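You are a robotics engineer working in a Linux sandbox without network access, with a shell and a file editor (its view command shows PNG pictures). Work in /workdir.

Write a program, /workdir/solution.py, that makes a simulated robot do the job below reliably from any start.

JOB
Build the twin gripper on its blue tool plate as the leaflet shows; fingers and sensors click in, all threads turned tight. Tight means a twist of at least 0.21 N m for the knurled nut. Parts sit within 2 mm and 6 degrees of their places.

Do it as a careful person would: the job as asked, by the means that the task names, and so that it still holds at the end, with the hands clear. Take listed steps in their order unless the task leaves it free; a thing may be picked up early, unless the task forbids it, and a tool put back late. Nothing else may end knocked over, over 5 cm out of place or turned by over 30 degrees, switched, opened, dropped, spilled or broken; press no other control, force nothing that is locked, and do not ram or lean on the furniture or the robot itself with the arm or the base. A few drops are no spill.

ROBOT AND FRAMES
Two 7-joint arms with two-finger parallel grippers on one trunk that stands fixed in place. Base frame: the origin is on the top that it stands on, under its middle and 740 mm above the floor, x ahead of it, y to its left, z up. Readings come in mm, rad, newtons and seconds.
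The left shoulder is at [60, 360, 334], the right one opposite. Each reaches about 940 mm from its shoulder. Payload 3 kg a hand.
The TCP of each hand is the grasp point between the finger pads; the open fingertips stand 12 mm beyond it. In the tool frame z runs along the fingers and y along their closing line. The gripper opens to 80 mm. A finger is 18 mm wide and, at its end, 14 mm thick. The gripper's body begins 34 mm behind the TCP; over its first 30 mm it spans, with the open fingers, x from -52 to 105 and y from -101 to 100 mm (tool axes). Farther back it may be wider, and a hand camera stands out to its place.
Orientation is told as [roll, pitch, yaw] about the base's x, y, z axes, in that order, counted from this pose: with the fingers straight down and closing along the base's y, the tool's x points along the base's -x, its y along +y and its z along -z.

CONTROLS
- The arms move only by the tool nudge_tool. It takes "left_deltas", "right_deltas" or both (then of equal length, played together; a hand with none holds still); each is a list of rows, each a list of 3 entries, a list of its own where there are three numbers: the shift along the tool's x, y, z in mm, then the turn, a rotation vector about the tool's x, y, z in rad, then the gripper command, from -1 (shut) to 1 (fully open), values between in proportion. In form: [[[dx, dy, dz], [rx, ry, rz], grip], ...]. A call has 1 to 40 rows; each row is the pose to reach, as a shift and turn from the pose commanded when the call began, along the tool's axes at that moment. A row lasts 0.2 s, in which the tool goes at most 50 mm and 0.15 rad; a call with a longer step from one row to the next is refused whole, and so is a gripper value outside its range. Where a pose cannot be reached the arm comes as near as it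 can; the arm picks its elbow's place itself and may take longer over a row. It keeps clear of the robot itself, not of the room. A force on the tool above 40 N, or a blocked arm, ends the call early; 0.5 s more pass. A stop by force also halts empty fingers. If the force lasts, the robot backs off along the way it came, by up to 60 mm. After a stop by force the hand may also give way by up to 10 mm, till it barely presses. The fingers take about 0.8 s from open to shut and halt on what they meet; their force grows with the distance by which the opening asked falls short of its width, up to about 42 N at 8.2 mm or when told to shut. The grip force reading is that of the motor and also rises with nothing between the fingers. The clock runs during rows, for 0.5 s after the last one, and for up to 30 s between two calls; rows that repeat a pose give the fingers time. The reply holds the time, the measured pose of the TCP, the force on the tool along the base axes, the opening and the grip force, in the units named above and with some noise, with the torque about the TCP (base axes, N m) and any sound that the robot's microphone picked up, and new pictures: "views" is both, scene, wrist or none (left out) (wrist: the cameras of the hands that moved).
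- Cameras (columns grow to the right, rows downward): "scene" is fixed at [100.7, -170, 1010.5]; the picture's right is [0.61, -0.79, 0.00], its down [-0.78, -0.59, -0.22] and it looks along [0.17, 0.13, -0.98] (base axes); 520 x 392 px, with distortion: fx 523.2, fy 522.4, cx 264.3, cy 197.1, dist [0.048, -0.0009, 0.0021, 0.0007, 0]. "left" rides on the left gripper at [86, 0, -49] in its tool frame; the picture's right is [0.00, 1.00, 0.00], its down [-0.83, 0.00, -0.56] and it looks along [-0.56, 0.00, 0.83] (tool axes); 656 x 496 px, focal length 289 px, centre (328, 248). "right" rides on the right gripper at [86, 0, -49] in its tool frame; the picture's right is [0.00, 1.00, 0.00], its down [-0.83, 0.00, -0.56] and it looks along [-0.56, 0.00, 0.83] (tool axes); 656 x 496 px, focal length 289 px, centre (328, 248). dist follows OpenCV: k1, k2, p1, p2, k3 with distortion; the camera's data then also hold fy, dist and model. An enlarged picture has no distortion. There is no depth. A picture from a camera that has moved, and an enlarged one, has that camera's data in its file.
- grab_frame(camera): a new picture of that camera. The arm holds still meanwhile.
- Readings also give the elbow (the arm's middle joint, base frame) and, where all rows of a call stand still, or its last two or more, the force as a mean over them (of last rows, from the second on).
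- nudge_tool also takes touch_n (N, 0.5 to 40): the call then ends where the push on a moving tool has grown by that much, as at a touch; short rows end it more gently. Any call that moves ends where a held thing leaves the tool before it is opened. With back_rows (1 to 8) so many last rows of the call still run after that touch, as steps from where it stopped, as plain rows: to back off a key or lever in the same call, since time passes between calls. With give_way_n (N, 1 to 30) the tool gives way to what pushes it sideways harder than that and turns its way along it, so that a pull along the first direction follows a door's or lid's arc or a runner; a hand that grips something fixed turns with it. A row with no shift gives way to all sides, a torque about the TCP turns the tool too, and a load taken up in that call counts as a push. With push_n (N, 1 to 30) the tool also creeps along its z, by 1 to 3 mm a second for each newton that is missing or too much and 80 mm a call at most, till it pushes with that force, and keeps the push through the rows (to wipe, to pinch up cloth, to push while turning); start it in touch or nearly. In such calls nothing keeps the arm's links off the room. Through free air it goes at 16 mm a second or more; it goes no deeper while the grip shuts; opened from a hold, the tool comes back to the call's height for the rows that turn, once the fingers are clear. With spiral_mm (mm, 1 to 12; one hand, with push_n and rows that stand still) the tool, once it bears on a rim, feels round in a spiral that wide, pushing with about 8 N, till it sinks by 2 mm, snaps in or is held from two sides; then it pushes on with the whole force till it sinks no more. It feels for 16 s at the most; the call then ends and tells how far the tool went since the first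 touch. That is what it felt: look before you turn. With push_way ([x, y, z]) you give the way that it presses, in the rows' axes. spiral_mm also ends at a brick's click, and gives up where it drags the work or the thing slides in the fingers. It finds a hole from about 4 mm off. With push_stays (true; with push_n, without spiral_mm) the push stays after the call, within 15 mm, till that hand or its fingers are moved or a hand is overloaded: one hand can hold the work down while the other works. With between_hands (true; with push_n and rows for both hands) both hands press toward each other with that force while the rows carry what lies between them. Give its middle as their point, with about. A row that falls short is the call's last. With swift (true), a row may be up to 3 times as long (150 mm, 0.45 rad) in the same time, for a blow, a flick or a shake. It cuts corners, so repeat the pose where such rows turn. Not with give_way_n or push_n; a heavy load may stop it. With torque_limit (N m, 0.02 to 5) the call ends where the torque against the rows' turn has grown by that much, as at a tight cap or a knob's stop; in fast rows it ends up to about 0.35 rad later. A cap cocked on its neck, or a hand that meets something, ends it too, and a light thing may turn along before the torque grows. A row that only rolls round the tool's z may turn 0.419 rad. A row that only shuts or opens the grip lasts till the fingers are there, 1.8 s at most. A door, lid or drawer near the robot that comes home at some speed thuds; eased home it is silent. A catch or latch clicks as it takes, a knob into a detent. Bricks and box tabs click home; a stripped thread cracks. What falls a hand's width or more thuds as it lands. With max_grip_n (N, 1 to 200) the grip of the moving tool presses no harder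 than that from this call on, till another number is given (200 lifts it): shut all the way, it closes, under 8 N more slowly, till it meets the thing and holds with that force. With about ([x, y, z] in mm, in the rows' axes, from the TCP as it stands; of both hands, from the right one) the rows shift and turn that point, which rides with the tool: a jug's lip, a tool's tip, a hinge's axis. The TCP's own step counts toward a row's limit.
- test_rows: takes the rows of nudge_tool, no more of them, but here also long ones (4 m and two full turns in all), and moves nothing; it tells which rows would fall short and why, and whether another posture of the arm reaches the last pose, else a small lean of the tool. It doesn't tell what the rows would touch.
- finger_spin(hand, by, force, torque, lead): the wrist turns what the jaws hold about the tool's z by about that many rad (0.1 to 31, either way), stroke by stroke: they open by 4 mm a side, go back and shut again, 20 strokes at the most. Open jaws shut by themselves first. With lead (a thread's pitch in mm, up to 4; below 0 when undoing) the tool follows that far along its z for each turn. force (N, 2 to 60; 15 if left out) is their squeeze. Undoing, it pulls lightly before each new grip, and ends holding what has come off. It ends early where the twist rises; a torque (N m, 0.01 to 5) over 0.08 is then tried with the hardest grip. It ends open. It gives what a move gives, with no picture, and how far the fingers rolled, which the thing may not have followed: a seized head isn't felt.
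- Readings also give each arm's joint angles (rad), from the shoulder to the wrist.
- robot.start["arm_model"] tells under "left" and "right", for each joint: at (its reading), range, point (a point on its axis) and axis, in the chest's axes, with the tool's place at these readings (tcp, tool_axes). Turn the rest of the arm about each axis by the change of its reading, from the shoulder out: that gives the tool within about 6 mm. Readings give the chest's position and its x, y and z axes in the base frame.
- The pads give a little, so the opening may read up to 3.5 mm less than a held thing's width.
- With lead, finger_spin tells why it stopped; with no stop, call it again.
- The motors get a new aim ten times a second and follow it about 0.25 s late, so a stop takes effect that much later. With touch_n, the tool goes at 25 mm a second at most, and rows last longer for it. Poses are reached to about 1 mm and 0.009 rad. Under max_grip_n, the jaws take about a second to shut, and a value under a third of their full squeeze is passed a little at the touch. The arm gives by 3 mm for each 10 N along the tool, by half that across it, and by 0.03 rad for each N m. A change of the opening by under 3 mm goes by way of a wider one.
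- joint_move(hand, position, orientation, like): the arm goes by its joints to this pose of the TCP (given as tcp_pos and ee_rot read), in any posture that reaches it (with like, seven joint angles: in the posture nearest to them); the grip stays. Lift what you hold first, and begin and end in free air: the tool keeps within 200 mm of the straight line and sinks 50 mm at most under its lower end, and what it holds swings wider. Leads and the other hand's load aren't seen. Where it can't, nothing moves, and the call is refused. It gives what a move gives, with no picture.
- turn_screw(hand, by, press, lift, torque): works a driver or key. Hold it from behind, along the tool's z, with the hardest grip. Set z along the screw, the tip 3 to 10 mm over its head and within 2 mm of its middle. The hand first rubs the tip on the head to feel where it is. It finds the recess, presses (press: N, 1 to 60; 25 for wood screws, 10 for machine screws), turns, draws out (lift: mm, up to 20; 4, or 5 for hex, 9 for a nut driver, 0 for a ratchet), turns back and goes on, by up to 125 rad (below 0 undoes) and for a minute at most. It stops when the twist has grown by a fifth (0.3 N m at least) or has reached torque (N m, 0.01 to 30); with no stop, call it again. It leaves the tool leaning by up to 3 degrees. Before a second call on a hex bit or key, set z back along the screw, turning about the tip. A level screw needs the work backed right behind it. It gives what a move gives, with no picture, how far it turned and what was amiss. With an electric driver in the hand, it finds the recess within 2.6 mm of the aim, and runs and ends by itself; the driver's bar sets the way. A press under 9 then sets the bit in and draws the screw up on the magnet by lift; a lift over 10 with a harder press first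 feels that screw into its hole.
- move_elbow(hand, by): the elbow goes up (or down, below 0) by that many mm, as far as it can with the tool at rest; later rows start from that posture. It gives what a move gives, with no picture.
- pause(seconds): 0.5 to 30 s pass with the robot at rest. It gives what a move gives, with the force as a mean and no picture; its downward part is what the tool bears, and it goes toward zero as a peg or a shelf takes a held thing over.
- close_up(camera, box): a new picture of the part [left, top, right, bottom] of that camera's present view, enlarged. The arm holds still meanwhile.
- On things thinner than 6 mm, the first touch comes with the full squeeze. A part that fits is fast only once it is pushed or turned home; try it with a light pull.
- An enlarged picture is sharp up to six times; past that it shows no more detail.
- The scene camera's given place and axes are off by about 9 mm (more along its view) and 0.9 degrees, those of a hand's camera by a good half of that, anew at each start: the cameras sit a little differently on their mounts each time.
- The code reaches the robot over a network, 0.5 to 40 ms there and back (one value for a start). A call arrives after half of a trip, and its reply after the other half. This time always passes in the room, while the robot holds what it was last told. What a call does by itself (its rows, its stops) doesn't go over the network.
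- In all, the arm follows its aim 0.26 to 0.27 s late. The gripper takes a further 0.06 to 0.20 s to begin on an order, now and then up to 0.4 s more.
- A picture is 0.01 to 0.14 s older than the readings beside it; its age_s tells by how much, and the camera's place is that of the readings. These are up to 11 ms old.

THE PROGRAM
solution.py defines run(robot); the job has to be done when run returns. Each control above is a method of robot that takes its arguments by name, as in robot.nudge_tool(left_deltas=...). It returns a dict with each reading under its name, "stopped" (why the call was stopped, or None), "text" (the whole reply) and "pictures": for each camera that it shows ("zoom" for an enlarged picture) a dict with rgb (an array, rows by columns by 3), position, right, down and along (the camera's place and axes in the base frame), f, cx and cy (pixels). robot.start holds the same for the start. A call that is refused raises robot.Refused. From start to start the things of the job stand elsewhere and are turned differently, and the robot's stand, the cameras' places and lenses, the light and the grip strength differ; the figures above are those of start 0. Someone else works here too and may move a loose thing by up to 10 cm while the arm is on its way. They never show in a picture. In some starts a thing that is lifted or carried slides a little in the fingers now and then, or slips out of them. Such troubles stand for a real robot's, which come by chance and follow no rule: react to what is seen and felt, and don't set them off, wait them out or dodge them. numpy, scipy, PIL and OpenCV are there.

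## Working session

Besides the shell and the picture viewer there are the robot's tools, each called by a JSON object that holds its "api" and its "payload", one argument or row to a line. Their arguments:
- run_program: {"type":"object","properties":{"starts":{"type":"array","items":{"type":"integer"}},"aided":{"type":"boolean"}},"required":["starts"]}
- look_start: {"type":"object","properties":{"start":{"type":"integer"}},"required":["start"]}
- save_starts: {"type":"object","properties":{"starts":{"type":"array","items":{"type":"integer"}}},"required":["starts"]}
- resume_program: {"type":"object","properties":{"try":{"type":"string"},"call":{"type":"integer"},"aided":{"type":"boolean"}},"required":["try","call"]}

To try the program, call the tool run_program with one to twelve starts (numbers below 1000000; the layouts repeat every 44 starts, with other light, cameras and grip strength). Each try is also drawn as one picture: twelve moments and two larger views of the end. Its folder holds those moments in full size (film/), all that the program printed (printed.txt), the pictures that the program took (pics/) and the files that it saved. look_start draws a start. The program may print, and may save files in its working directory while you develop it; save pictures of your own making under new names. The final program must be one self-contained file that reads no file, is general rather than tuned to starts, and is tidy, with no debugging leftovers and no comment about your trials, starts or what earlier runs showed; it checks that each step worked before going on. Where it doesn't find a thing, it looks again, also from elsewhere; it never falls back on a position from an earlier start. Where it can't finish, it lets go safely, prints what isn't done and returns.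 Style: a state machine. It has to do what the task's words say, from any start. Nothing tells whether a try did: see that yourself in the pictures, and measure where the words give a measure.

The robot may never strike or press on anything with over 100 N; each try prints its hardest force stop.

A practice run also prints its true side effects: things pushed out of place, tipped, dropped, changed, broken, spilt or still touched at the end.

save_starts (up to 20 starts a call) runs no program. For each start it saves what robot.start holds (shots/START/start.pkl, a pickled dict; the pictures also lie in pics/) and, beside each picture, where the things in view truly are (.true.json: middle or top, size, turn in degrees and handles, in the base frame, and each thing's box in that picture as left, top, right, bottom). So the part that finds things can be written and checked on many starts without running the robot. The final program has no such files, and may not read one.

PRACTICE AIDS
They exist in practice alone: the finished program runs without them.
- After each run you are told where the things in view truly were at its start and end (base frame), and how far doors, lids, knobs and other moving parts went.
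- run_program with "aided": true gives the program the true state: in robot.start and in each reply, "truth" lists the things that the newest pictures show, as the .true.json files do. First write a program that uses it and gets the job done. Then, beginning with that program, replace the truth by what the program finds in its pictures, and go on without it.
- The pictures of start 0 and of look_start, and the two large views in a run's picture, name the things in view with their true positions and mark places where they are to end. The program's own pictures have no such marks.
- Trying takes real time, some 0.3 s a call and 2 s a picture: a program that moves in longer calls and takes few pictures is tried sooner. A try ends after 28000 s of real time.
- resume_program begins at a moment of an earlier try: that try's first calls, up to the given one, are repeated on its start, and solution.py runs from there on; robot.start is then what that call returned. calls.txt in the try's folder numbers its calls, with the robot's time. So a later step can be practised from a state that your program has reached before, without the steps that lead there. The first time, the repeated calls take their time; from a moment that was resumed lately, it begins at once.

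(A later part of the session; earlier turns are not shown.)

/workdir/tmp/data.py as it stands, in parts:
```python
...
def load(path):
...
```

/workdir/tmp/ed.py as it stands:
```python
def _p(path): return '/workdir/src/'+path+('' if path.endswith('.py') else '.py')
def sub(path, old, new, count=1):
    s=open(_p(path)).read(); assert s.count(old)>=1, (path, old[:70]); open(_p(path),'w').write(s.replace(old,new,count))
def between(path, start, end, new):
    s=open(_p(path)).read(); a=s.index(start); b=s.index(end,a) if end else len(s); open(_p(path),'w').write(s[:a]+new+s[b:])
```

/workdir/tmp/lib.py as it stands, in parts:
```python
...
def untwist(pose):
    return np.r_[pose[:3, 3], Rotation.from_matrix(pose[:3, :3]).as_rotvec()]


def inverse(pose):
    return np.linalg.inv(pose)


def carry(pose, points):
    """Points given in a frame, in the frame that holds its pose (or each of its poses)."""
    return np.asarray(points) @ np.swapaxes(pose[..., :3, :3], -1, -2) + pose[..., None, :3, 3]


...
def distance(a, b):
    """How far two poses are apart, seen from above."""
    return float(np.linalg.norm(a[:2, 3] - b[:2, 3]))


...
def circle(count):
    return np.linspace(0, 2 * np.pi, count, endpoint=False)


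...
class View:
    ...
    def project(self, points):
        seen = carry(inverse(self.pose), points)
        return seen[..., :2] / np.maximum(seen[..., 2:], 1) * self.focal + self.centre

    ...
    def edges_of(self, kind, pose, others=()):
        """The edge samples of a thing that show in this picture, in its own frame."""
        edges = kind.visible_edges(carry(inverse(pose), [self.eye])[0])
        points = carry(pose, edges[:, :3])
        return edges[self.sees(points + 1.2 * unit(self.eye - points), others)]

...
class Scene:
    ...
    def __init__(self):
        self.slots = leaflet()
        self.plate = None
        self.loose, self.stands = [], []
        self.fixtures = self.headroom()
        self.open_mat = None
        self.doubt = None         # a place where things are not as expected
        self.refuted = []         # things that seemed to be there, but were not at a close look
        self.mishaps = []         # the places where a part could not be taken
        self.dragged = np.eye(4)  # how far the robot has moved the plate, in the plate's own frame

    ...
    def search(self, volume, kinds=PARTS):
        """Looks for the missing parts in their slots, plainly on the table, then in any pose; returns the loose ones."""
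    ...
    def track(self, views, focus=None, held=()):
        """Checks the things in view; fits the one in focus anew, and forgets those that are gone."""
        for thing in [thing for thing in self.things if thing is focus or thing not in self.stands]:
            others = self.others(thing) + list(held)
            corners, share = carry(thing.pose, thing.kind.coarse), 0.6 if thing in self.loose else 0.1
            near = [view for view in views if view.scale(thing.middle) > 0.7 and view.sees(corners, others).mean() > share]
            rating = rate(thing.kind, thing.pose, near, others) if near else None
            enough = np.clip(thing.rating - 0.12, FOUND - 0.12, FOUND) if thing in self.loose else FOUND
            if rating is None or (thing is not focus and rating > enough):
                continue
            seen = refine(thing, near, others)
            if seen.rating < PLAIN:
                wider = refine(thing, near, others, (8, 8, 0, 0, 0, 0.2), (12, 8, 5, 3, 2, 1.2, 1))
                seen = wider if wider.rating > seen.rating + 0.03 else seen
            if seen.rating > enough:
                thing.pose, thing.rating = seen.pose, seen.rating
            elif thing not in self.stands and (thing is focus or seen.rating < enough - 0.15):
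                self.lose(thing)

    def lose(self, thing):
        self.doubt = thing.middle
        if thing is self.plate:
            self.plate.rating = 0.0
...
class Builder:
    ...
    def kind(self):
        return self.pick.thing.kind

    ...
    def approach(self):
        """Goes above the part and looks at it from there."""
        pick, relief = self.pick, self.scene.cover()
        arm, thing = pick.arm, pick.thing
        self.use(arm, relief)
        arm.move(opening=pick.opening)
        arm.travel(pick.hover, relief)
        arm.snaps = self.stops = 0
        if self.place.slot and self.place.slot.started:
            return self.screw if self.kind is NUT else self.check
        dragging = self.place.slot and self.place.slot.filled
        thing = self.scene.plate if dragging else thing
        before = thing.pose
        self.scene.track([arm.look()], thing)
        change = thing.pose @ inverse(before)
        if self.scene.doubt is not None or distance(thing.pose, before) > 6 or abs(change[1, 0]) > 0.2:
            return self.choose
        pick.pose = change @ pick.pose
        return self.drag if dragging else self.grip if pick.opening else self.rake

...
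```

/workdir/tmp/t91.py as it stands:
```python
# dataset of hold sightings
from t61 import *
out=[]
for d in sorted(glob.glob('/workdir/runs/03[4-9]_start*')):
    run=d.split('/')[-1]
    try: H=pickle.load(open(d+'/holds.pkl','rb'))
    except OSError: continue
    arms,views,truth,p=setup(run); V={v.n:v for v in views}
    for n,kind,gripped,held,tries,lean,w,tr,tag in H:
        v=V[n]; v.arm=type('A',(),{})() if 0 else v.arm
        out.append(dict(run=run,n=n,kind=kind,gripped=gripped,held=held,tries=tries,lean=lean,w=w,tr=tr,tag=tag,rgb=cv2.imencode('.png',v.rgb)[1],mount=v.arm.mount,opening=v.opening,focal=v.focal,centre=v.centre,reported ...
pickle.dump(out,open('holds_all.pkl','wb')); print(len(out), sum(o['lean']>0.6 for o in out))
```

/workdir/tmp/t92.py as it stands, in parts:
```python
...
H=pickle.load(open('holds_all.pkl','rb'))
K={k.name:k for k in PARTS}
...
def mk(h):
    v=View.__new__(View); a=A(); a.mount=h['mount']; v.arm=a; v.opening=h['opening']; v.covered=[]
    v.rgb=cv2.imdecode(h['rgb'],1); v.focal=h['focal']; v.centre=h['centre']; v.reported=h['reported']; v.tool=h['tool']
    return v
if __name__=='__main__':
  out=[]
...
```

View /workdir/tmp/a.png

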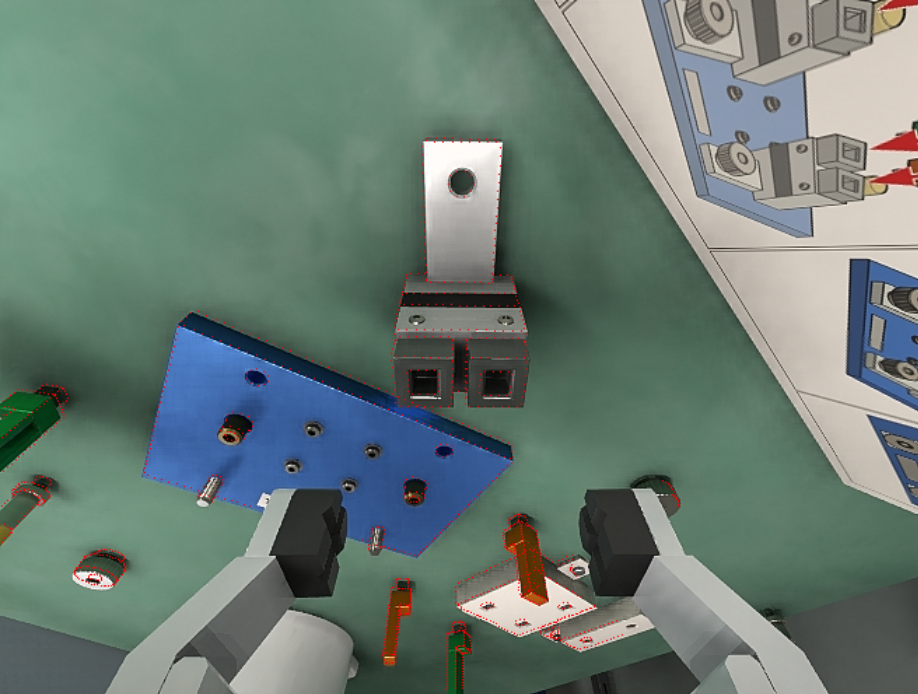

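```bash
cd /workdir && cat src/e_arm.py; grep -h LOST runs/03[3-5]_start*/log.txt | awk '{print}' | grep -v '94. -189' | cut -c1-120 | python3 -c "
import sys,re,numpy as np
for l in sys.stdin:
    m=re.search(r'LOST (.*?) \[(.*?)\] true \[(.*?)\]',l)
    if m:
        a=np.array(m[2].split(),float); b=np.array(m[3].split(','),float)
        if np.linalg.norm(a-b)<4: print('false loss',l.strip())
"
```

```text
# ---------------------------------------------------------------- one arm

class Arm:
    """Moves one arm and keeps its readings."""
    APART = 22.0  # what the robot keeps between its own links; half of it for the hand
    DEEP = 50.0   # the greatest lack of room that is told apart
    STYLES = [(0, 0, 1.0)] + [(sign * swivel, sign * flip, share) for sign in SIDES  # third joint, fifth joint, merit
                              for swivel, flip, share in ((0.7, 0, 0.9), (0, 1.2, 0.45), (0, 2.3, 0.3))]

    def __init__(self, robot, side):
        self.robot, self.side = robot, side
        self.kinematics = Kinematics(robot.start, side)
        self.other = None
        self.dice = np.random.default_rng(0)
        self.mount = np.eye(4)      # the hand camera's true pose in its reported one
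        self.mat_colour = MAT_COLOUR
        self.load = NO_POINTS  # points of what the fingers hold, in the tool frame
        self.bias = np.eye(4)       # the tool's pose as the camera's place gives it, against the readings
        self.shunned = []           # postures that led to trouble
        self.blocked = []           # postures in which the arm met something
        self.snaps = 0              # how many clicks the microphone has heard
        self.read(robot.start)
        self.aim = self.pose
        self.opening = self.width

    def read(self, reply):
        self.pose = (self.bias @ shift(*reply[f'{self.side}_tcp_pos'])
                     @ turn(Rotation.from_euler('xyz', reply[f'{self.side}_ee_rot']).as_rotvec()) @ DOWN)
        self.joints = np.array(reply[f'{self.side}_joint angles'])
        self.force = np.array(reply[f'{self.side}_force'])
        self.moment = np.array(reply[f'{self.side}_moment'])
        self.width = reply[f'{self.side}_grip_width']
        self.squeeze = reply[f'{self.side}_grasp_force']
        self.stopped = reply['stopped']
        self.text = reply['text']
        self.snaps += any(line.startswith('heard') and 'snap' in line for line in self.text.splitlines())

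    # -- planning

    def other_balls(self, joints):
        """Balls that cover the other arm and its hand in a posture, and their radii."""
        other = self.other.kinematics
        hand = carry(other.forward(joints[None])[0][0], [(30, y, -60) for y in (-60, 0, 60)])
        return np.vstack([other.balls(joints[None])[0], hand]), np.r_[Kinematics.RADII, 85, 85, 85]

    def hand_room(self, poses, relief, opening, others):
        """The hand's clearance from the table, the things on it and the other arm."""
        hand = carry(poses, hand_points(opening))
        return np.min([relief.clearance(hand), 10 * (hand[..., 2].min(1) - 1), hand[:, -len(HAND_POINTS):, 2].min(1) - 2,
                       gap_to_balls(hand[:, ::3], 0, *others) - self.APART / 2], axis=0)

    def arm_room(self, joints, relief, others):
        """The clearance of the arm's links, and that of the hand from the arm's own foot."""
        balls, radii = self.kinematics.balls(joints), Kinematics.RADII
        trunk, wrist, links = Kinematics.TRUNK, Kinematics.WRIST, slice(Kinematics.TRUNK.stop, None)
        skin = (balls[:, links, None] + radii[links, None, None] * BALL).reshape(len(joints), -1, 3)
        hand = carry(self.kinematics.forward(joints)[0], HAND_POINTS[::3])
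        return np.min([relief.clearance(skin),
                       gap_to_balls(balls[:, links], radii[links], *others) - self.APART,
                       gap_to_balls(balls[:, wrist], radii[wrist], balls[:, trunk], radii[trunk]) - self.APART,
                       gap_to_balls(hand, 0, balls[:, trunk], radii[trunk]) - self.APART / 2,
                       *[150 * (abs(joints - posture)[:, :4].max(1) - 0.2) for posture in self.blocked]], axis=0)

    def postures(self, poses, relief, opening, rise=0.0):
        """For each pose its best posture, that posture after a rise, and their merit (zero: none)."""
        poses, kinematics = np.reshape(poses, (-1, 4, 4)), self.kinematics
        raised, others = shift(z=rise) @ poses, self.other_balls(Kinematics.PARKED)
        best, merit, hand_room = np.zeros((2, len(poses), 7)), np.zeros(len(poses)), np.zeros(len(poses))
        reach = np.linalg.norm((carry(poses, [-210 * Z])[:, 0] - kinematics.shoulder)[:, :2], axis=1)
        for todo in np.array_split(np.flatnonzero(reach < 790), len(poses) // 400 + 1):
            hand_room[todo] = self.hand_room(poses[todo], relief, opening, others)
        for swivel, flip, share in self.STYLES:
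            todo = np.flatnonzero((hand_room >= 2) & (merit < 0.9 * share * np.sqrt(ramp(hand_room, 0, 20)))
                                  & (reach < (350 if flip else 790)))
            if len(todo):
                low, reached = kinematics.solve(poses[todo], kinematics.seeds(poses[todo], swivel, flip))
                todo, low = todo[reached], low[reached]
            if len(todo):
                high, reached = kinematics.solve(raised[todo], low)
                slack = np.minimum(kinematics.slack(low), kinematics.slack(high))
                room = np.min([hand_room[todo], self.arm_room(low, relief, others), self.arm_room(high, relief, others)], 0)
                value = share * np.sqrt(ramp(room, 0, 20) * ramp(slack, 0, Kinematics.SLACK))
                for posture in self.shunned:
                    off = abs(high - posture)
                    value *= np.where(off.max(1) < 0.25, 0.3, np.where(off[:, :5].max(1) < 0.2, 0.7, 1.0))
                better = reached & (slack > 0.1) & (room >= 2) & (value > merit[todo])
                merit[todo[better]] = value[better]
                best[:, todo[better]] = low[better], high[better]
        return best[0], best[1], merit

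    def room(self, joints, relief):
        """The clearance of the arm, the hand and its load in each posture."""
        poses, others = self.kinematics.forward(joints)[0], self.other_balls(self.other.joints)
        rooms = [self.hand_room(poses, relief, round(self.width), others), self.arm_room(joints, relief, others)]
        if len(self.load):
            rooms.append(relief.clearance(carry(poses, self.load)))
        return np.maximum(np.min(rooms, axis=0), -self.DEEP)

    def leg_room(self, start, end, relief):
        """The least clearance on the way from one posture to another; near its ends it need only grow."""
        room = self.room(np.linspace(start, end, int(abs(end - start).max() / 0.04) + 2), relief)
        room = room[np.argmax(room[:7] > -self.DEEP):]  # an arm that has strayed too near a wall may leave it
        growth = 1.5 * np.arange(len(room)) - 0.5
        return room[room < np.minimum(room[0] + growth, room[-1] + growth[::-1])].min(initial=np.inf)

    def waypoints(self, goal, relief):
        """The present posture, the goal, postures straight above these, and roomy ones scattered between them."""
        kinematics, ends = self.kinematics, np.array([self.joints, goal])
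        poses, points = kinematics.forward(ends)[0], [ends]
        for height in (140, 190, 250, 330):
            lower = poses[:, 2, 3] < height - 15
            poses[lower, 2, 3] = height
            tops, reached = kinematics.solve(poses, ends)
            points.append(tops[lower & reached])
        vias = ends[0] + self.dice.uniform(0.1, 0.9, (100, 1)) * (ends[1] - ends[0])
        vias[:, :4] += self.dice.normal(0, (0.2, 0.2, 0.35, 0.25), (100, 4))
        vias[:, 5] = np.pi - vias[:, 1] - vias[:, 3]
        poses = kinematics.forward(vias)[0]
        poses[:, :3, 3] = np.clip(poses[:, :3, 3], (250, -750, 180), (500, 750, 400))
        vias, reached = kinematics.solve(poses, vias)
        points = np.vstack(points + [vias[reached & (kinematics.slack(vias) > 0.12)]])
        return np.vstack([ends, points[2:][self.room(points, relief)[2:] > 5][:36]])

    def route(self, goal, relief, refused):
        """The shortest way to a posture that leaves enough room and avoids the refused legs; empty if there is none."""
        if self.room(goal[None], relief)[0] < -10:
            return []
        points, rooms = self.waypoints(goal, relief), {}
        lengths = np.linalg.norm((points[:, None] - points) * (1, 1, 1, 1, 0.5, 0.5, 0.3), axis=2) + 0.3
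        for start, end in refused:
            lengths[np.ix_(abs(points - start).max(1) < 0.3, abs(points - end).max(1) < 0.3)] = np.inf
        for wanted in (13, 6, 1):
            costs = lengths.copy()
            for _ in range(300):
                _, following = csgraph.dijkstra(costs.T, indices=1, return_predecessors=True)
                stops = [0]
                while following[stops[-1]] >= 0:
                    stops.append(following[stops[-1]])
                for leg in itertools.pairwise(stops):
                    if leg not in rooms:
                        rooms[leg] = self.leg_room(*points[list(leg)], relief)
                    if rooms[leg] < wanted:
                        costs[leg] = np.inf
                        break
                else:
                    if stops[-1] == 1:
                        return list(points[stops[1:]])
                    break
        return []

    # -- moving

    def travel(self, goal, relief):
        """Goes to a posture; where the robot refuses one route, by another."""
        refused = []
        for _ in range(3):
            route = self.route(goal, relief, refused)
            if not route and not self.rise_above(200):
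                break
            for joints in route:
                start = self.joints
                if not self.jump(joints):
                    refused += [(start, joints), (self.joints, joints)]
                    break
                if joints is route[-1]:
                    return
        self.shunned.append(goal)
        raise NoWay(f'no free way for the {self.side} arm')

    def jump(self, joints, splits=3):
        """Goes straight by the joints, in parts if the robot would not follow that way; tells whether it arrived."""
        poses = self.kinematics.forward(np.linspace(self.joints, joints, 13))[0]
        path = poses[:, :3, 3]
        chord = np.linspace(path[0], path[-1], len(path))
        if np.linalg.norm(path - chord, axis=1).max() < 175 and path[:, 2].min() > chord[:, 2].min() - 40:
            angles = Rotation.from_matrix((poses[-1] @ DOWN)[:3, :3]).as_euler('xyz')
            with contextlib.suppress(self.robot.Refused):
                self.read(self.robot.joint_move(hand=self.side, position=path[-1].tolist(),
                                                orientation=angles.tolist(), like=joints.tolist()))
                self.aim = self.pose
                if self.stopped:
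                    self.blocked += [self.joints] * ('blocked' in self.stopped)
                    raise Trouble(self.stopped)
                return True
        return splits > 0 and self.jump((self.joints + joints) / 2, splits - 1) and self.jump(joints, splits - 1)

    def park(self, relief):
        off = abs(self.joints - Kinematics.PARKED)
        if off[[1, 3, 5]].max() > 0.1 or off[[0, 2]].sum() > 0.5:
            self.travel(Kinematics.PARKED, relief)

    def play(self, rows, **options):
        """Runs rows of a pose, as six numbers from the present aim, and an opening; tells whether all ran."""
        deltas = [[way[:3].tolist(), way[3:].tolist(), opening / 40 - 1] for way, opening in rows]
        try:
            self.read(self.robot.nudge_tool(**{f'{self.side}_deltas': deltas}, **options))
        except self.robot.Refused as refusal:
            raise NoWay(f'the {self.side} arm refused to move: {refusal}') from refusal
        way, self.opening = rows[-1]
        done = not self.stopped and 'out of reach' not in self.text
        if self.stopped and "row's line" in self.stopped and np.linalg.norm(way[:3]) > 0.1:
            gone = untwist(inverse(self.aim) @ self.pose)[:3]
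            self.aim = self.aim @ twist(way * (gone @ way[:3]) / (way[:3] @ way[:3]))
        else:
            self.aim = self.aim @ twist(way) if done and 'push_n' not in options else self.pose
        return done

    def move(self, goal=None, opening=None, step=40.0, roll=0.14, rest=0, **options):
        """Moves the tool in a straight line, by rows of at most the given step and roll, and then rests."""
        way = np.zeros(6) if goal is None else untwist(inverse(self.aim) @ goal)
        opening = self.opening if opening is None else float(np.clip(opening, 0, 80))
        count = int(np.clip(np.ceil(max(np.linalg.norm(way[:3]) / step, np.linalg.norm(way[3:]) / roll)), 1, 40 - rest))
        return self.play([(way * min(1.0, (i + 1) / count), opening) for i in range(count + rest)], **options)

    def wind(self, stroke, shut, wide, **options):
        """Turns what is between the fingers clockwise by as many strokes as one call holds; ends open."""
        rolls = [angle * np.r_[0, 0, 0, Z] for angle in spread(0, stroke, 0.4)]
        rows = [(way, shut) for way in rolls + rolls[-1:]] + [(way, wide) for way in rolls[::-1] + rolls[:1]]
        return self.play(rows * (40 // len(rows)), **options)

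    def rise(self, height, **options):
        return self.move(shift(z=height) @ self.aim, **options)

    def rise_above(self, level):
        """Rises till no point of the hand or its load is under the level; tells whether it had to."""
        lack = level - carry(self.pose, np.vstack([hand_points(round(self.width)), self.load]))[:, 2].min()
        if lack > 5:
            self.rise(lack, step=20)
        return lack > 5

    def ease(self):
        """Gives way until the hand barely presses on anything."""
        for _ in range(3):
            if np.linalg.norm(self.force) > 3.5:
                self.move(shift(*self.force * (0.12, 0.12, 0.25)) @ self.aim, rest=1)

    def pause(self):
        self.read(self.robot.pause(seconds=0.5))

    # -- looking

    def camera(self, tool):
        return tool @ CAMERA @ self.mount

    def look(self, at=None, zoom=1.0, past_load=False):
        """A picture from the hand's camera, enlarged round a point if one is given."""
        if at is None:
            reply = self.robot.grab_frame(camera=self.side)
        else:
            seen = carry(inverse(self.camera(self.pose)), [at])[0]
            half = PICTURE / 2 / zoom
            middle = np.clip(PICTURE / 2 + FOCAL * seen[:2] / seen[2], half, PICTURE - half)
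            box = np.r_[middle - half, middle + half].round().astype(int).tolist()
            reply = self.robot.close_up(camera=self.side, box=box)
        view = View(reply['pictures'][self.side if at is None else 'zoom'], self, past_load)
        self.bias = shift(*(view.tool - self.pose)[:3, 3]) @ self.bias
        self.aim = self.pose = view.tool
        return view
false loss LOST knurled nut [179. -46.   8.] true [179.0, -45.0, 8.0] tilt 0
false loss LOST gripper body [158. 186.  29.] true [157.0, 186.0, 29.0] tilt 0
false loss LOST knurled nut [396. 178.  14.] true [393.0, 176.0, 14.0] tilt 90
false loss LOST centring bush [ 322. -145.   10.] true [322.0, -145.0, 10.0] tilt 0
false loss LOST sleeve sensor [ 147. -229.   29.] true [146.0, -229.0, 29.0] tilt 0
false loss LOST sleeve sensor [ 147. -229.   29.] true [146.0, -229.0, 29.0] tilt 0
```

```bash
cd /workdir/tmp && python - <<'E'
from ed import *
sub('g_scene',"""        self.refuted = []         # things""","""        self.missed = []          # the places where a thing did not show although it was expected
        self.refuted = []         # things""")
sub('g_scene',"""            elif thing not in self.stands and (thing is focus or seen.rating < enough - 0.15):
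                self.lose(thing)

    def lose(self, thing):
        self.doubt = thing.middle
""","""                continue
            refound = sum(np.linalg.norm(thing.middle - place) < 8 for place in self.missed)  # so it is just hard to see
            gone = refound < 2 or not thing.plain if thing is focus else seen.rating < enough - 0.15 and not refound
            if gone and thing not in self.stands:
                self.lose(thing)

    def lose(self, thing):
        self.doubt = thing.middle
        self.missed.append(thing.middle)
""")
sub('i_build',"""        if self.scene.doubt is not None or distance(thing.pose, before) > 6 or abs(change[1, 0]) > 0.2:
""","""        if thing not in self.scene.things:
            arm.shunned.append(pick.hover)
        if self.scene.doubt is not None or distance(thing.pose, before) > 6 or abs(change[1, 0]) > 0.2:
""")
E
cd /workdir; for s in 364 388 389 395 367 369 370; do echo "#### $s"; grep -E '!!|LOST|\.\. ' runs/035_start$s/log.txt | cut -c1-170; done
```

```text
#### 364
   !! deliver: stopped (left hand): the held thing left the tool; the commanded pose is now the measured one
   !! tighten: the tool plate has moved
   !! insert: the flat finger does not go in
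   !! insert: the flat finger does not go in
   !! insert: the flat finger does not go in
   !! insert: the flat finger does not go in
   !! insert: the flat finger does not go in
#### 388
   !! deliver: the flat finger is not in the fingers
   !! find: stopped (left hand): the held thing left the tool; the commanded pose is now the measured one
   !! deliver: stopped (left hand): the held thing left the tool; the commanded pose is now the measured one
   !! deliver: stopped (right hand): the held thing left the tool; the commanded pose is now the measured one
#### 389
   LOST sleeve sensor [ 147. -229.   29.] true [146.0, -229.0, 29.0] tilt 0
   !! grip: the fingers did not reach the sleeve sensor
   LOST sleeve sensor [ 147. -229.   29.] true [146.0, -229.0, 29.0] tilt 0
   !! grip: the fingers did not reach the sleeve sensor
   LOST sleeve sensor [ 146. -228.   29.] true [177.0, -217.0, 8.0] tilt 92
#### 395
   LOST gripper body [423. 128.  29.] true [392.0, 99.0, 29.0] tilt 0
   !! deliver: the flat finger is not in the fingers
   LOST flat finger [ 418. -110.   26.] true [436.0, -138.0, 8.0] tilt 90
   LOST flat finger [406. -70.  26.] true [406.0, -101.0, 8.0] tilt 90
#### 367
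   !! approach: no free way for the left arm
#### 369
   !! deliver: stopped (right hand): the held thing left the tool; the commanded pose is now the measured one
#### 370
   !! insert: the vee finger does not go in
```

```bash
cd /workdir; f=runs/035_start364/log.txt; n=$(grep -n -m1 'does not go in' $f | cut -d: -f1); a=$(head -$n $f | grep -n PLAN | tail -1 | cut -d: -f1); sed -n "$a,\$p" $f | grep -v '^==' | cut -c1-150 | sed 's/; the commanded.*//' | head -75
```

```text
   PLAN left flat finger at [ 317. -267.   34.] up1.0 lean 0 w16 open 29 m0.74 q[ 0.7  0.7  0.6  1.7 -0.5  0.9 -3.2] -> the flat finger on the left m0
      hold [ 0.  -0.2 13.9  0.  -0.9 -0. ] s=0.45 true-est [  1.   -2.6 -12.4] tilt 4
      plate d [0.5 1.1] -0.1 r=0.85
   mv#488  part-place [ 1.5 -2.5 20.2] F [0.4 0.  9.2] w14.9 sq28 
      hold [-0.1 -0.4 14.2  0.  -5.2 -0. ] s=0.42 true-est [  1.   -1.1 -11.1] tilt 2
      plate d [-0.1  0. ] 0.1 r=0.87
   mv#490  part-place [ 0.3 -2.4 17.6] F [-1.  -1.5 19.2] w14.9 sq28 
   mv#491 touch17.7 part-place [ 3.4 -5.2 16.5] F [-0.3  0.4  2.1] w15.1 sq28 row 12 (left): touch was asked
   mv#493  part-place [ 3.7 -5.  26.2] F [-0.2  0.7 -0.5] w15.1 sq28 
   !! insert: the flat finger does not go in
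      hold [-1.   0.  12.7 -0.   5.4  0. ] s=0.43 true-est [  0.6  -0.7 -11.6] tilt 3
      stand d [0.7 0.4] 0.3 r=0.91
   mv#498  part-place [ 1.1  0.3 20.4] F [-0.2 -0.5  5. ] w15.0 sq28 
      hold [ 1.1 -0.1 13.1  0.  -7.5  0. ] s=0.42 true-est [  0.7  -1.8 -10.4] tilt 7
      stand d [-0.2  0.1] -0.2 r=0.89
   mv#500  part-place [ 0.7 -3.2 19. ] F [-0.2 -2.8 16.5] w15.0 sq28 
   mv#501 touch17.4 part-place [ 1.  -8.7 18.2] F [ 0.2 -0.4  3.3] w15.0 sq28 row 13 (left): touch was asked
   mv#503  part-place [ 1.  -8.3 27.9] F [ 0.2  1.  -0.8] w15.0 sq28 
   !! insert: the flat finger does not go in
      hold [-1.9 -0.1 14.   0.   3.1 -0. ] s=0.47 true-est [ 0.9  1.6 -8.5] tilt 7
      stand d [0.2 0. ] -0.1 r=0.96
   mv#508  part-place [ 0.7  0.6 17.5] F [-0.3  0.3 -0.2] w15.0 sq28 
      hold [ 0.5 -0.1 11.2  0.  -6.2 -0. ] s=0.45 true-est [  0.7  -0.  -10.8] tilt 3
      stand d [-0.   0.1] 0.1 r=0.92
   mv#510  part-place [ 0.2 -1.1 14.3] F [-2.4 -0.1  3.5] w15.0 sq28 
   mv#511 touch17.2 part-place [ 0.4 -1.  12.7] F [-1.7  1.8  2.6] w15.0 sq28 row 14 (left): touch was asked
   mv#512  part-place [ 0.2  0.7 13. ] F [ 1.1 -1.   0.8] w15.0 sq27 
   mv#514  part-place [ 0.   1.  13.5] F [-0.3 -0.7 -3.1] w15.0 sq28 
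      hold [-1.3 -0.2 11.7  0.  -4.1  0. ] s=0.42 true-est [  0.6   0.3 -12. ] tilt 1
      stand d [ 0.  -0.2] -0.0 r=0.94
   mv#516  part-place [ 0.5  0.6 13.3] F [-1.6 -0.5 -2.6] w15.0 sq28 
   mv#517 touch17.4 part-place [ 0.8 -2.3 11.6] F [-2.   0.5  1.9] w15.0 sq28 row 14 (left): touch was asked
   mv#519  part-place [ 0.8 -0.2 14. ] F [-1.9  1.7 -4.1] w15.0 sq28 
      hold [-1.1 -0.3 13.3  0.  -6.2 -0. ] s=0.46 true-est [-0.1  0.7 -9.8] tilt 1
      stand d [-0.3  0.1] -0.0 r=0.94
   mv#521  part-place [ 0.9 -1.4 13.3] F [-1.8  0.2 -2.9] w15.0 sq28 
   mv#522 touch17.4 part-place [ 0.5 -4.4  9.6] F [-1.3  1.9  1.4] w15.0 sq28 row 18 (left): touch was asked
   mv#524  part-place [ 0.2 -2.6 10.5] F [  1.    3.  -10.5] w15.0 sq28 
      hold [-1.3 -0.  12.3 -0.  -6.3  0. ] s=0.44 true-est [  0.6   2.  -10.1] tilt 3
      stand d [0.1 0. ] 0.1 r=0.94
   mv#526  part-place [ 0.3 -1.3 16.1] F [-0.5  0.8 -3.9] w15.0 sq28 
   mv#527 touch17.2 part-place [ 0.5 -3.  11.1] F [-0.9  0.5  1.8] w15.0 sq28 row 19 (left): touch was asked
   mv#529  part-place [ 0.5 -0.8 13.3] F [-0.1  1.2 -3.4] w15.0 sq28 
      hold [-1.4 -0.3 11.7  0.  -6.7 -0. ] s=0.42 true-est [  0.3   1.1 -11.5] tilt 1
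      stand d [ 0.1 -0. ] 0.0 r=0.94
   mv#531  part-place [-0.1 -1.  15.3] F [ 2.1 -1.5  1.1] w15.0 sq27 
   mv#532 touch17.3 part-place [ 0.2 -3.  11.7] F [-0.2  2.4  1.5] w15.0 sq28 row 14 (left): touch was asked
   mv#534  part-place [ 0.  -2.5 12. ] F [ 0.4  3.4 -8.9] w15.0 sq28 
   !! insert: the flat finger does not go in
      hold [-1.6 -0.2 12.8  0.  -0.8 -0. ] s=0.39 true-est [  0.2   1.6 -10.3] tilt 3
      stand d [-0.3 -0.1] 0.1 r=0.91
   mv#539  part-place [ 0.2 -0.3 16.3] F [-0.2 -0.1  0.7] w15.0 sq28 
      hold [-0.2 -0.1 13.5  0.  -7.1 -0. ] s=0.48 true-est [ 0.5  0.8 -9.8] tilt 1
      stand d [0.1 0.3] -0.2 r=0.89
   mv#541  part-place [-0.2 -1.1 14.4] F [-0.8 -1.3  4.2] w15.0 sq28 
   mv#542 touch17.5 part-place [ 0.2 -1.8  9.9] F [ 0.9 -0.4  1. ] w15.0 sq28 row 15 (left): touch was asked
   mv#544  part-place [-0.1  1.3 14.1] F [ 0.  -0.2 -4.4] w15.0 sq28 
      hold [-1.7  0.  12.9 -0.  -6.1  0. ] s=0.50 true-est [  0.7   0.5 -10. ] tilt 1
      stand d [0.1 0. ] -0.1 r=0.90
   mv#546  part-place [ 0.6 -0.7 15.1] F [2.  2.5 0.1] w15.0 sq28 
   mv#547 touch17.3 part-place [ 0.6 -3.2 10.3] F [-0.9  0.2  1.4] w15.0 sq28 row 17 (left): touch was asked
   mv#549  part-place [ 0.2 -1.3 12.5] F [ 0.3  0.9 -3.3] w15.0 sq28 
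      hold [-1.6 -0.1 12.6  0.  -7.6 -0. ] s=0.52 true-est [  0.8   1.7 -10.4] tilt 1
      stand d [-0.1 -0.1] 0.1 r=0.90
   mv#551  part-place [ 0.5 -1.4 14.1] F [-2.7 -0.6 -0.7] w15.0 sq28 
   mv#552 touch17.4 part-place [ 0.5 -2.  10.6] F [-0.7  1.1  0.1] w15.0 sq28 row 16 (left): touch was asked
   mv#554  part-place [-0.3 -0.9 13.9] F [ 0.7  1.2 -5.6] w15.0 sq28 
      hold [-1.8  0.  12.  -0.  -7.2  0. ] s=0.49 true-est [  0.7   1.8 -11.1] tilt 1
      stand d [0.  0.1] -0.1 r=0.89
   mv#556  part-place [ 0.2 -0.9 15.2] F [-0.2 -2.5  2.8] w15.0 sq28 
   mv#557 touch17.2 part-place [ 1.1 -1.6 11.3] F [-0.3 -1.9 -0.3] w15.0 sq28 row 15 (left): touch was asked
   mv#559  part-place [ 0.8  1.7 12.1] F [-1.5 -2.3 -5.6] w15.0 sq28 
      hold [-1.5  0.  11.6 -0.  -5.8  0. ] s=0.44 true-est [  0.  -1. -12.] tilt 3
      stand d [ 0.  -0.3] 0.0 r=0.91
   mv#561  part-place [-0.4  0.2 13.3] F [ 2.2  0.3 -6.6] w15.0 sq28 
```

```bash
cd /workdir; f=runs/035_start389/log.txt; n=$(grep -n -m1 'did not reach' $f | cut -d: -f1); a=$(head -$n $f | grep -n PLAN | tail -1 | cut -d: -f1); sed -n "$a,\$p" $f | grep -v '^== c' | cut -c1-190 | head -32;  f=runs/035_start370/log.txt; n=$(grep -n -m1 'does not go in' $f | cut -d: -f1); a=$(head -$n $f | grep -n PLAN | tail -1 | cut -d: -f1); sed -n "$a,\$p" $f | grep -v '^==' | cut -c1-150 | sed 's/; the commanded.*//' | head -24
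```

```text
   PLAN left sleeve sensor at [ 146. -229.   29.] up1.0 lean 0 w14 open 27 m0.32 q[ 1.4  0.4  0.   2.1 -0.   0.7 -0.9] -> the sleeve sensor on the left m0.63 stroke 0 cpu 1
== approach call 268 t=576 real=1096 cpu=118
== grip call 274 t=587 real=1101 cpu=118
   LOST sleeve sensor [ 147. -229.   29.] true [146.0, -229.0, 29.0] tilt 0
   !! grip: the fingers did not reach the sleeve sensor
== recover call 275 t=588 real=1102 cpu=118
== find call 276 t=589 real=1102 cpu=118
      seated sleeve sensor dz 0.12 r=0.00 true [4.0, 62.0] yaw 54.0 off 104
   stock plate0.89 vee0.82 vee0.80 flat0.80 flat0.75 sensor0.77 stand0.91 stand0.89 missing [] []
   PLAN left sleeve sensor at [ 146. -228.   29.] up1.0 lean 0 w14 open 27 m0.28 q[ 0.9  0.5  0.6  2.  -0.4  0.7 -0.7] -> the sleeve sensor on the left m0.63 stroke 0 cpu 1
== approach call 287 t=608 real=1115 cpu=120
== grip call 293 t=621 real=1121 cpu=121
   LOST sleeve sensor [ 147. -229.   29.] true [146.0, -229.0, 29.0] tilt 0
   !! grip: the fingers did not reach the sleeve sensor
== recover call 294 t=622 real=1121 cpu=121
== find call 295 t=623 real=1122 cpu=121
      seated sleeve sensor dz 0.25 r=0.00 true [4.0, 62.0] yaw 54.0 off 104
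   stock plate0.89 vee0.82 vee0.80 flat0.80 flat0.75 sensor0.77 stand0.91 stand0.89 missing [] []
   PLAN left sleeve sensor at [ 146. -228.   29.] up1.0 lean 29 w0 open 0 m0.88 q[ 1.   0.4  0.5  2.2  0.7  0.2 -1.4] -> [ 197. -207.] m1.00 stroke 0 cpu 1
== approach call 306 t=643 real=1135 cpu=124
== rake call 311 t=656 real=1142 cpu=125
   mv#311  tool [-45.2 -32.1   7.    0.1   0.1  -0.1] F [-0.2 -0.7  0.5] w0.0 sq33 
   mv#312 touch5 tool [-38.1 -32.4  20.7   0.1   0.1  -0.1] F [-0.1 -0.4  0.4] w0.0 sq34 row 23 (left): touch was asked; the commanded pose
   mv#313  tool [-38.1 -32.3  20.8   0.1   0.1  -0.1] F [ 0.1 -0.3  2.9] w0.0 sq34 
   mv#314 touch15 tool [ 1.1  0.5  1.   0.1  0.1 -0.1] F [-1.  -1.2  1. ] w0.0 sq33 
   mv#315  tool [-35.3   0.  -65.3   0.1   0.1  -0.1] F [-1.2  0.2  0.4] w0.0 sq34 
   LOST sleeve sensor [ 146. -228.   29.] true [177.0, -217.0, 8.0] tilt 92
== find call 316 t=670 real=1149 cpu=125
      seated sleeve sensor dz 0.53 r=0.00 true [4.0, 62.0] yaw 54.0 off 104
   stock plate0.89 vee0.82 vee0.80 flat0.80 flat0.75 sensor0.75 stand0.91 stand0.89 missing [] []
   PLAN left sleeve sensor at [ 176. -217.    8.] up-0.0 lean 75 w14 open 27 m0.33 q[ 1.1  0.5  0.2  2.1  0.4  0.6 -1.8] -> [210. 118.] m0.74 stroke 0 cpu 2
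== approach call 326 t=688 real=1162 cpu=128
   PLAN left vee finger at [ 182. -291.   26.] up1.0 lean 30 w8 open 21 m0.28 q[ 1.1  0.7  0.2  1.6  0.5  1.  -2.1] -> stand m1.00 stroke 0 cpu 2
      hold [ 0.3 -0.3  0.4  0.1 -4.1 -0. ] s=0.82 true-est [ 1.2 -0.4  0.3] tilt 0
      stand d [0.5 0.7] 0.1 r=0.97
   mv#385  part-place [-0.   0.2 18.1] F [-1.   0.1 -0.2] w7.3 sq35 
      hold [ 0.3 -0.3  0.6  0.1 -4.  -0. ] s=0.82 true-est [2.  0.4 0.7] tilt 4
      stand d [-0.2 -0.2] -0.1 r=0.95
   mv#387  part-place [-0.2 -0.1 10.6] F [0.2 0.  0.5] w7.3 sq34 
   mv#388 touch18 part-place [ 0.2 -2.2  7.8] F [0.2 0.4 0. ] w7.4 sq34 row 15 (left): touch was asked
   mv#389 push_14.4 give_1 part-place [-0.2 -1.9  7.6] F [-0.1 -0.1 14.2] w7.4 sq34 
   mv#390  part-place [-0.7 -1.2  7.7] F [ 0.5 -2.1  7.5] w7.3 sq34 
   mv#391  part-place [-1.1 -0.7  7.8] F [ 0.3 -1.4  3.7] w7.3 sq34 
   mv#392  part-place [-1.3 -0.6  7.8] F [ 0.9 -1.   3.4] w7.3 sq34 
   mv#394  part-place [-1.4  3.3  8.5] F [ 0.2  0.5 -0.2] w7.3 sq34 
      hold [ 0.2 -0.2  0.3  0.  -3.6 -0. ] s=0.80 true-est [ 1.7 -0.2  0.6] tilt 4
      stand d [ 0.4 -0.1] 0.1 r=0.95
   mv#396  part-place [ 0.9 -0.3 11.7] F [-0.7  0.2 -0.4] w7.3 sq34 
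   mv#397 touch18 part-place [ 1.6 -1.5  8.5] F [-0.5  0.7  0.6] w7.4 sq34 row 16 (left): touch was asked
   mv#398 push_14.4 give_1 part-place [ 1.4 -1.3  8.4] F [-0.6 -0.9 13.6] w7.4 sq34 
   mv#399  part-place [ 1.3 -0.9  8.4] F [-0.3  0.   8.8] w7.3 sq34 
   mv#400  part-place [ 1.2 -0.6  8.5] F [-0.2 -0.2  4.5] w7.3 sq34 
   mv#401  part-place [ 1.1 -0.5  8.4] F [ 0.6 -0.9  2.5] w7.3 sq34 
   mv#403  part-place [-1.4  1.7  8.5] F [-1.   0.4  0.2] w7.3 sq34 
      hold [ 0.1 -0.2  0.2  0.  -3.5 -0. ] s=0.82 true-est [1.9 0.1 0.6] tilt 3
      stand d [-0.8  0.4] -0.0 r=0.96
```

```bash
cd /workdir/tmp && python t91.py && cat > t98.py <<'E'
from t92 import *
np.set_printoptions(suppress=True,precision=1)
def show(idx):
    tiles=[]
    for i in idx:
        h=H[i]; v=mk(h); kind=K[h['kind']]
        c=v.project(carry(v.tool@h['gripped'],[kind.middle]))[0].astype(int)
        col=[]
        for held in (None,h['gripped'],h['held']):
            s=2; x0,y0=max(c[0]-70,0),max(c[1]-90,0)
            im=cv2.resize(v.rgb[y0:y0+160,x0:x0+140],None,fx=s,fy=s,interpolation=cv2.INTER_CUBIC)
            if held is not None:
                pose=v.tool@held
                for p in v.project(carry(pose,v.edges_of(kind,pose)[:,:3])): cv2.circle(im,tuple(((p-(x0,y0)+.5)*s).astype(int)),1,(255,0,255),-1)
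            col.append(im)
        tiles.append(np.vstack(col))
    cv2.imwrite('a.png',np.hstack(tiles)[...,::-1])
if __name__=='__main__':
  bad=[]
  for i,h in enumerate(H):
    if h['run'][:3]!='035' or not h['tr']: continue
    e=h['tr']['centre']-carry(h['tool']@h['held'],[K[h['kind']].middle])[0]
    if (abs(e[2])>2.4 or np.hypot(*e[:2])>2.9 or (h['tr']['tilt']>2 and h['tries']==0)) and h['tries']==0: print(i,h['run'],h['n'],h['kind'],h['w'],round(h['lean']*57.3),untwist(h['held']@inverse(h['gripped']))*(1,1,1,57,57,57),e,h['tr']['tilt'])
E
python t98.py; cd ..; f=runs/035_start364/log.txt; grep -n PLAN $f | cut -c1-170 | tail -7; python - <<'E'
import pickle
L=pickle.load(open('/workdir/runs/035_start389/log.pkl','rb'))
for i in (273,274,293): print(i,L[i][0],{k:v for k,v in L[i][1].items() if 'deltas' not in k},L[i][2]['text'].split('chest axes')[-1][-420:], L[i][2]['left_tcp_pos'],L[i][2]['left_ee_rot'])
E
```

```text
613 47
309 035_start363 318 vee finger 16 0 [-0.1 -0.5 -0.1  0.  -2.1 -0. ] [ 0.7 -0.2 -0.3] 3
322 035_start364 140 centring bush 12 68 [-0.4  0.2 -0.5 -0.   0.1  0. ] [-0.9  1.  -0.3] 165
323 035_start364 156 centring bush 12 0 [-0.7  0.5 -0.  -0.1  0.1 -0. ] [-1.4 -0.3 -0.1] 179
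324 035_start364 158 centring bush 12 0 [-0.5  0.5 -0.  -0.1  0.1 -0. ] [-1.4 -0.3  0.5] 179
333 035_start364 355 sleeve sensor 14 0 [-0.4 -0.2 -0.   0.  -0.   0. ] [-0.4  0.4  3.9] 0
334 035_start364 357 sleeve sensor 14 0 [-1.5  0.2 -0.  -0.1 -0.1 -0. ] [-1.9 -0.9  3.5] 0
342 035_start364 443 vee finger 16 0 [-0.8 -0.  -0.1 -0.1 -0.3  0. ] [ 0.3 -0.1  0.3] 4
344 035_start364 461 flat finger 8 30 [ 0.1 -0.3  0.6  0.  -5.3 -0. ] [1.8 0.2 0.8] 6
346 035_start364 487 flat finger 16 0 [ 0.  -0.2 13.9  0.  -0.9 -0. ] [  1.   -2.6 -12.4] 4
347 035_start364 489 flat finger 16 0 [-0.1 -0.4 14.2  0.  -5.2 -0. ] [  1.   -1.1 -11.1] 2
348 035_start364 497 flat finger 16 0 [-1.   0.  12.7 -0.   5.4  0. ] [  0.6  -0.7 -11.6] 3
349 035_start364 499 flat finger 16 0 [ 1.1 -0.1 13.1  0.  -7.5  0. ] [  0.7  -1.8 -10.4] 7
350 035_start364 507 flat finger 16 0 [-1.9 -0.1 14.   0.   3.1 -0. ] [ 0.9  1.6 -8.5] 7
351 035_start364 509 flat finger 16 0 [ 0.5 -0.1 11.2  0.  -6.2 -0. ] [  0.7  -0.  -10.8] 3
356 035_start364 538 flat finger 16 0 [-1.6 -0.2 12.8  0.  -0.8 -0. ] [  0.2   1.6 -10.3] 3
357 035_start364 540 flat finger 16 0 [-0.2 -0.1 13.5  0.  -7.1 -0. ] [ 0.5  0.8 -9.8] 1
362 035_start364 568 flat finger 16 0 [-1.3 -0.  12.   0.  -0.9  0. ] [  1.1  -0.1 -11.5] 2
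363 035_start364 570 flat finger 16 0 [-0.4  0.2 13.5 -0.  -6.2  0. ] [ 0.3  0.4 -9.6] 1
368 035_start364 599 flat finger 16 0 [-1.3  0.3 10.2 -0.  -1.1  0. ] [  0.8   1.3 -14.2] 1
369 035_start364 601 flat finger 16 0 [-0.3  0.5 14.7 -0.1 -0.   0. ] [ 0.4  4.5 -9.1] 8
421 035_start369 359 vee finger 16 15 [ 1.4 -0.1  8.9  0.  -5.  -0. ] [0.1 0.6 0.3] 6
430 035_start370 94 gripper body 46 0 [-0.9  1.4 -0.  -0.1  0.9  0.2] [-2.1 -2.  -0.3] 0
451 035_start370 386 vee finger 8 30 [ 0.3 -0.3  0.6  0.1 -4.  -0. ] [2.  0.4 0.7] 4
456 035_start370 434 vee finger 8 30 [-0.  -0.2 -0.1  0.  -3.8 -0. ] [ 2.  -0.7  0.5] 4
457 035_start370 436 vee finger 8 30 [-0.9 -0.2  0.5  0.1 -0.1 -0. ] [ 1.5 -0.4  0.8] 4
511 035_start388 468 flat finger 16 98 [-0.4  0.1 -0.   0.   0.1  0. ] [ 0.9 -0.2 -0.6] 104
562 035_start391 297 vee finger 16 0 [-1.2 -1.1 -0.1  0.   0.1 -0. ] [ 1.   0.6 -0.1] 4
569 035_start391 368 flat finger 8 30 [ 0.  -1.1  0.1  0.2 -4.8 -0.1] [ 0.2 -1.  -0.5] 4
605 035_start395 452 flat finger 16 90 [-0.8 -0.5  0.   0.   0.4 -0.1] [-0.1 -0.3  0.1] 90
607 035_start395 493 flat finger 53 90 [-0.1 -0.4  1.4 -0.1  3.6  0. ] [ 1.7 -0.1 -0.7] 92
334:   PLAN right sleeve sensor at [ 404. -367.   29.] up1.0 lean 0 w14 open 27 m0.76 q[-0.  -0.1 -0.   2.9 -0.   0.4 -1.6] -> the sleeve sensor on the right m0.63 stroke
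355:   PLAN left vee finger at [ 392. -204.   26.] up1.0 lean 0 w16 open 29 m0.88 q[ 1.   0.6  0.   1.8 -0.   0.7 -3.2] -> the vee finger on the left m0.91 stroke 0 cpu 1
374:   PLAN right flat finger at [ 404. -408.   26.] up1.0 lean 0 w16 open 29 m0.76 q[-0.1 -0.1 -0.   2.9 -0.   0.3 -0.2] -> the flat finger on the right m0.91 stroke 0 c
393:   PLAN left vee finger at [ 335. -159.   26.] up1.0 lean 0 w16 open 29 m0.82 q[ 1.1  0.4  0.   2.1 -0.   0.6  0.1] -> the vee finger on the right m0.25 stroke 0 cpu 
412:   PLAN left flat finger at [ 137. -233.   26.] up1.0 lean 30 w8 open 21 m0.43 q[ 1.1  0.5  0.3  2.1  0.7  0.6 -1.9] -> stand m1.00 stroke 0 cpu 2
441:   PLAN left flat finger at [ 317. -267.   34.] up1.0 lean 0 w16 open 29 m0.74 q[ 0.7  0.7  0.6  1.7 -0.5  0.9 -3.2] -> the flat finger on the left m0.45 stroke 0 cpu
605:   PLAN left flat finger at [ 273. -267.   34.] up1.0 lean 0 w16 open 29 m0.72 q[ 1.   0.6  0.3  1.8 -0.2  0.8 -3.3] -> the flat finger on the left m0.40 stroke 0 cpuTraceback (most recent call last):
  File "<stdin>", line 3, in <module>
KeyError: 'left_tcp_pos'
```

```bash
cd /workdir/tmp && python -c "
from t98 import *
show([344,451,569,346,333])"; cd ..; sed -n 412,446p runs/035_start364/log.txt | grep -v '^==' | cut -c1-150;  python - <<'E'
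import pickle
L=pickle.load(open('/workdir/runs/035_start389/log.pkl','rb'))
for i in (272,273,274,293): print(i,L[i][0],{k:v for k,v in L[i][1].items() if 'deltas' not in k},repr(L[i][2]['text'].split('chest axes')[-1][-420:]), L[i][2].get('left_tcp_pos'),L[i][2].get('left_ee_rot'))
E
```

```text
   PLAN left flat finger at [ 137. -233.   26.] up1.0 lean 30 w8 open 21 m0.43 q[ 1.1  0.5  0.3  2.1  0.7  0.6 -1.9] -> stand m1.00 stroke 0 cpu 2
      hold [ 0.2 -0.2  0.7  0.  -5.9 -0. ] s=0.82 true-est [ 2.1 -0.3  0.5] tilt 1
      stand d [ 0.2 -0.6] -0.1 r=0.92
   mv#460  part-place [ 0.7 -0.4 17. ] F [-0.3 -1.2 -1.3] w7.6 sq28 
      hold [ 0.1 -0.3  0.6  0.  -5.3 -0. ] s=0.85 true-est [1.8 0.2 0.8] tilt 6
      stand d [-0.6 -0.1] 0.1 r=0.91
   mv#462  part-place [-0.2  1.  12.2] F [ 0.3 -0.2 -0.3] w7.6 sq28 
   mv#463 touch17.3 part-place [ 0.1 -0.6  8.4] F [1.2 1.3 1.3] w7.6 sq28 row 16 (left): touch was asked; the commanded pose
   mv#464 push_13.8 give_1 part-place [-0.5  0.1  7.7] F [-0.9  0.2 14.6] w7.6 sq28 
   mv#465  part-place [-0.7  0.6  7.7] F [-0.3 -1.1  7.1] w7.6 sq28 
   mv#466  part-place [-1.7  1.4  7.8] F [ 0.2 -0.9  4. ] w7.6 sq28 
   mv#467  part-place [-1.7  1.2  7.8] F [-0.7  1.6  2.6] w7.6 sq28 
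   mv#469  part-place [-1.9  1.3  8.4] F [ 0.1 -0.2 -0.1] w7.6 sq28 
      hold [-0.7 -0.   0.3 -0.  -0.2  0. ] s=0.79 true-est [-0.1  0.6  0.1] tilt 5
      stand d [ 0.7 -0.2] -0.2 r=0.90
   mv#471  part-place [ 0.2  0.6 12.9] F [-0.4  0.  -0.8] w7.6 sq28 
   mv#472 touch17.6 part-place [ 0.6 -0.2  0.4] F [-0.4 -1.9  0.3] w7.6 sq28 row 24 (left): touch was asked; the commanded pose
   mv#474  part-place [0.7 0.6 0.3] F [ 0.1 -0.1 -0.5] w15.3 sq0 
   mv#475  tool [-25.2  -1.2 -51.7   0.1   0.2  -0.1] F [-0.8  0.3  0. ] w15.3 sq0 
      stand d [-0.   0.1] 0.1 r=0.91
      seated flat finger dz -0.48 r=0.92 true [7.0, 60.0] yaw -90.0 off 0
   PLAN left flat finger at [ 317. -267.   34.] up1.0 lean 0 w16 open 29 m0.74 q[ 0.7  0.7  0.6  1.7 -0.5  0.9 -3.2] -> the flat finger on the left m0
      hold [ 0.  -0.2 13.9  0.  -0.9 -0. ] s=0.45 true-est [  1.   -2.6 -12.4] tilt 4
272 joint_move {'hand': 'left', 'position': [146.20970786966308, -228.97319390517941, 123.99999895495935], 'orientation': [2.9883188656931736e-07, -2.2268508770295625e-07, -2.3554448478676306], 'like': [1.4255378026928744, 0.4358648773010436, 0.00015406217421371976, 2.051712250235887, -0.0001413645672380415, 0.6539508984121283, -0.9300994397558874]} ': [[1.0, -0.0001, 0.0], [0.0001, 1.0, 0.0], [0.0, 0.0, 1.0]]' [145.5, -229.0, 123.9] [0.002, -0.002, -2.355]
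273 grab_frame {'camera': 'left'} 'taken' None None
274 nudge_tool {} ': [[1.0, 0.0, 0.0], [0.0, 1.0, 0.0], [0.0, 0.0, 1.0]]' [147.1, -228.3, 106.2] [0.0, 0.0, -2.355]
293 nudge_tool {} ': [[1.0, 0.0, 0.0], [0.0, 1.0, 0.0], [0.0, 0.0, 1.0]]' [146.4, -228.9, 106.6] [-0.002, 0.0, -2.356]
```

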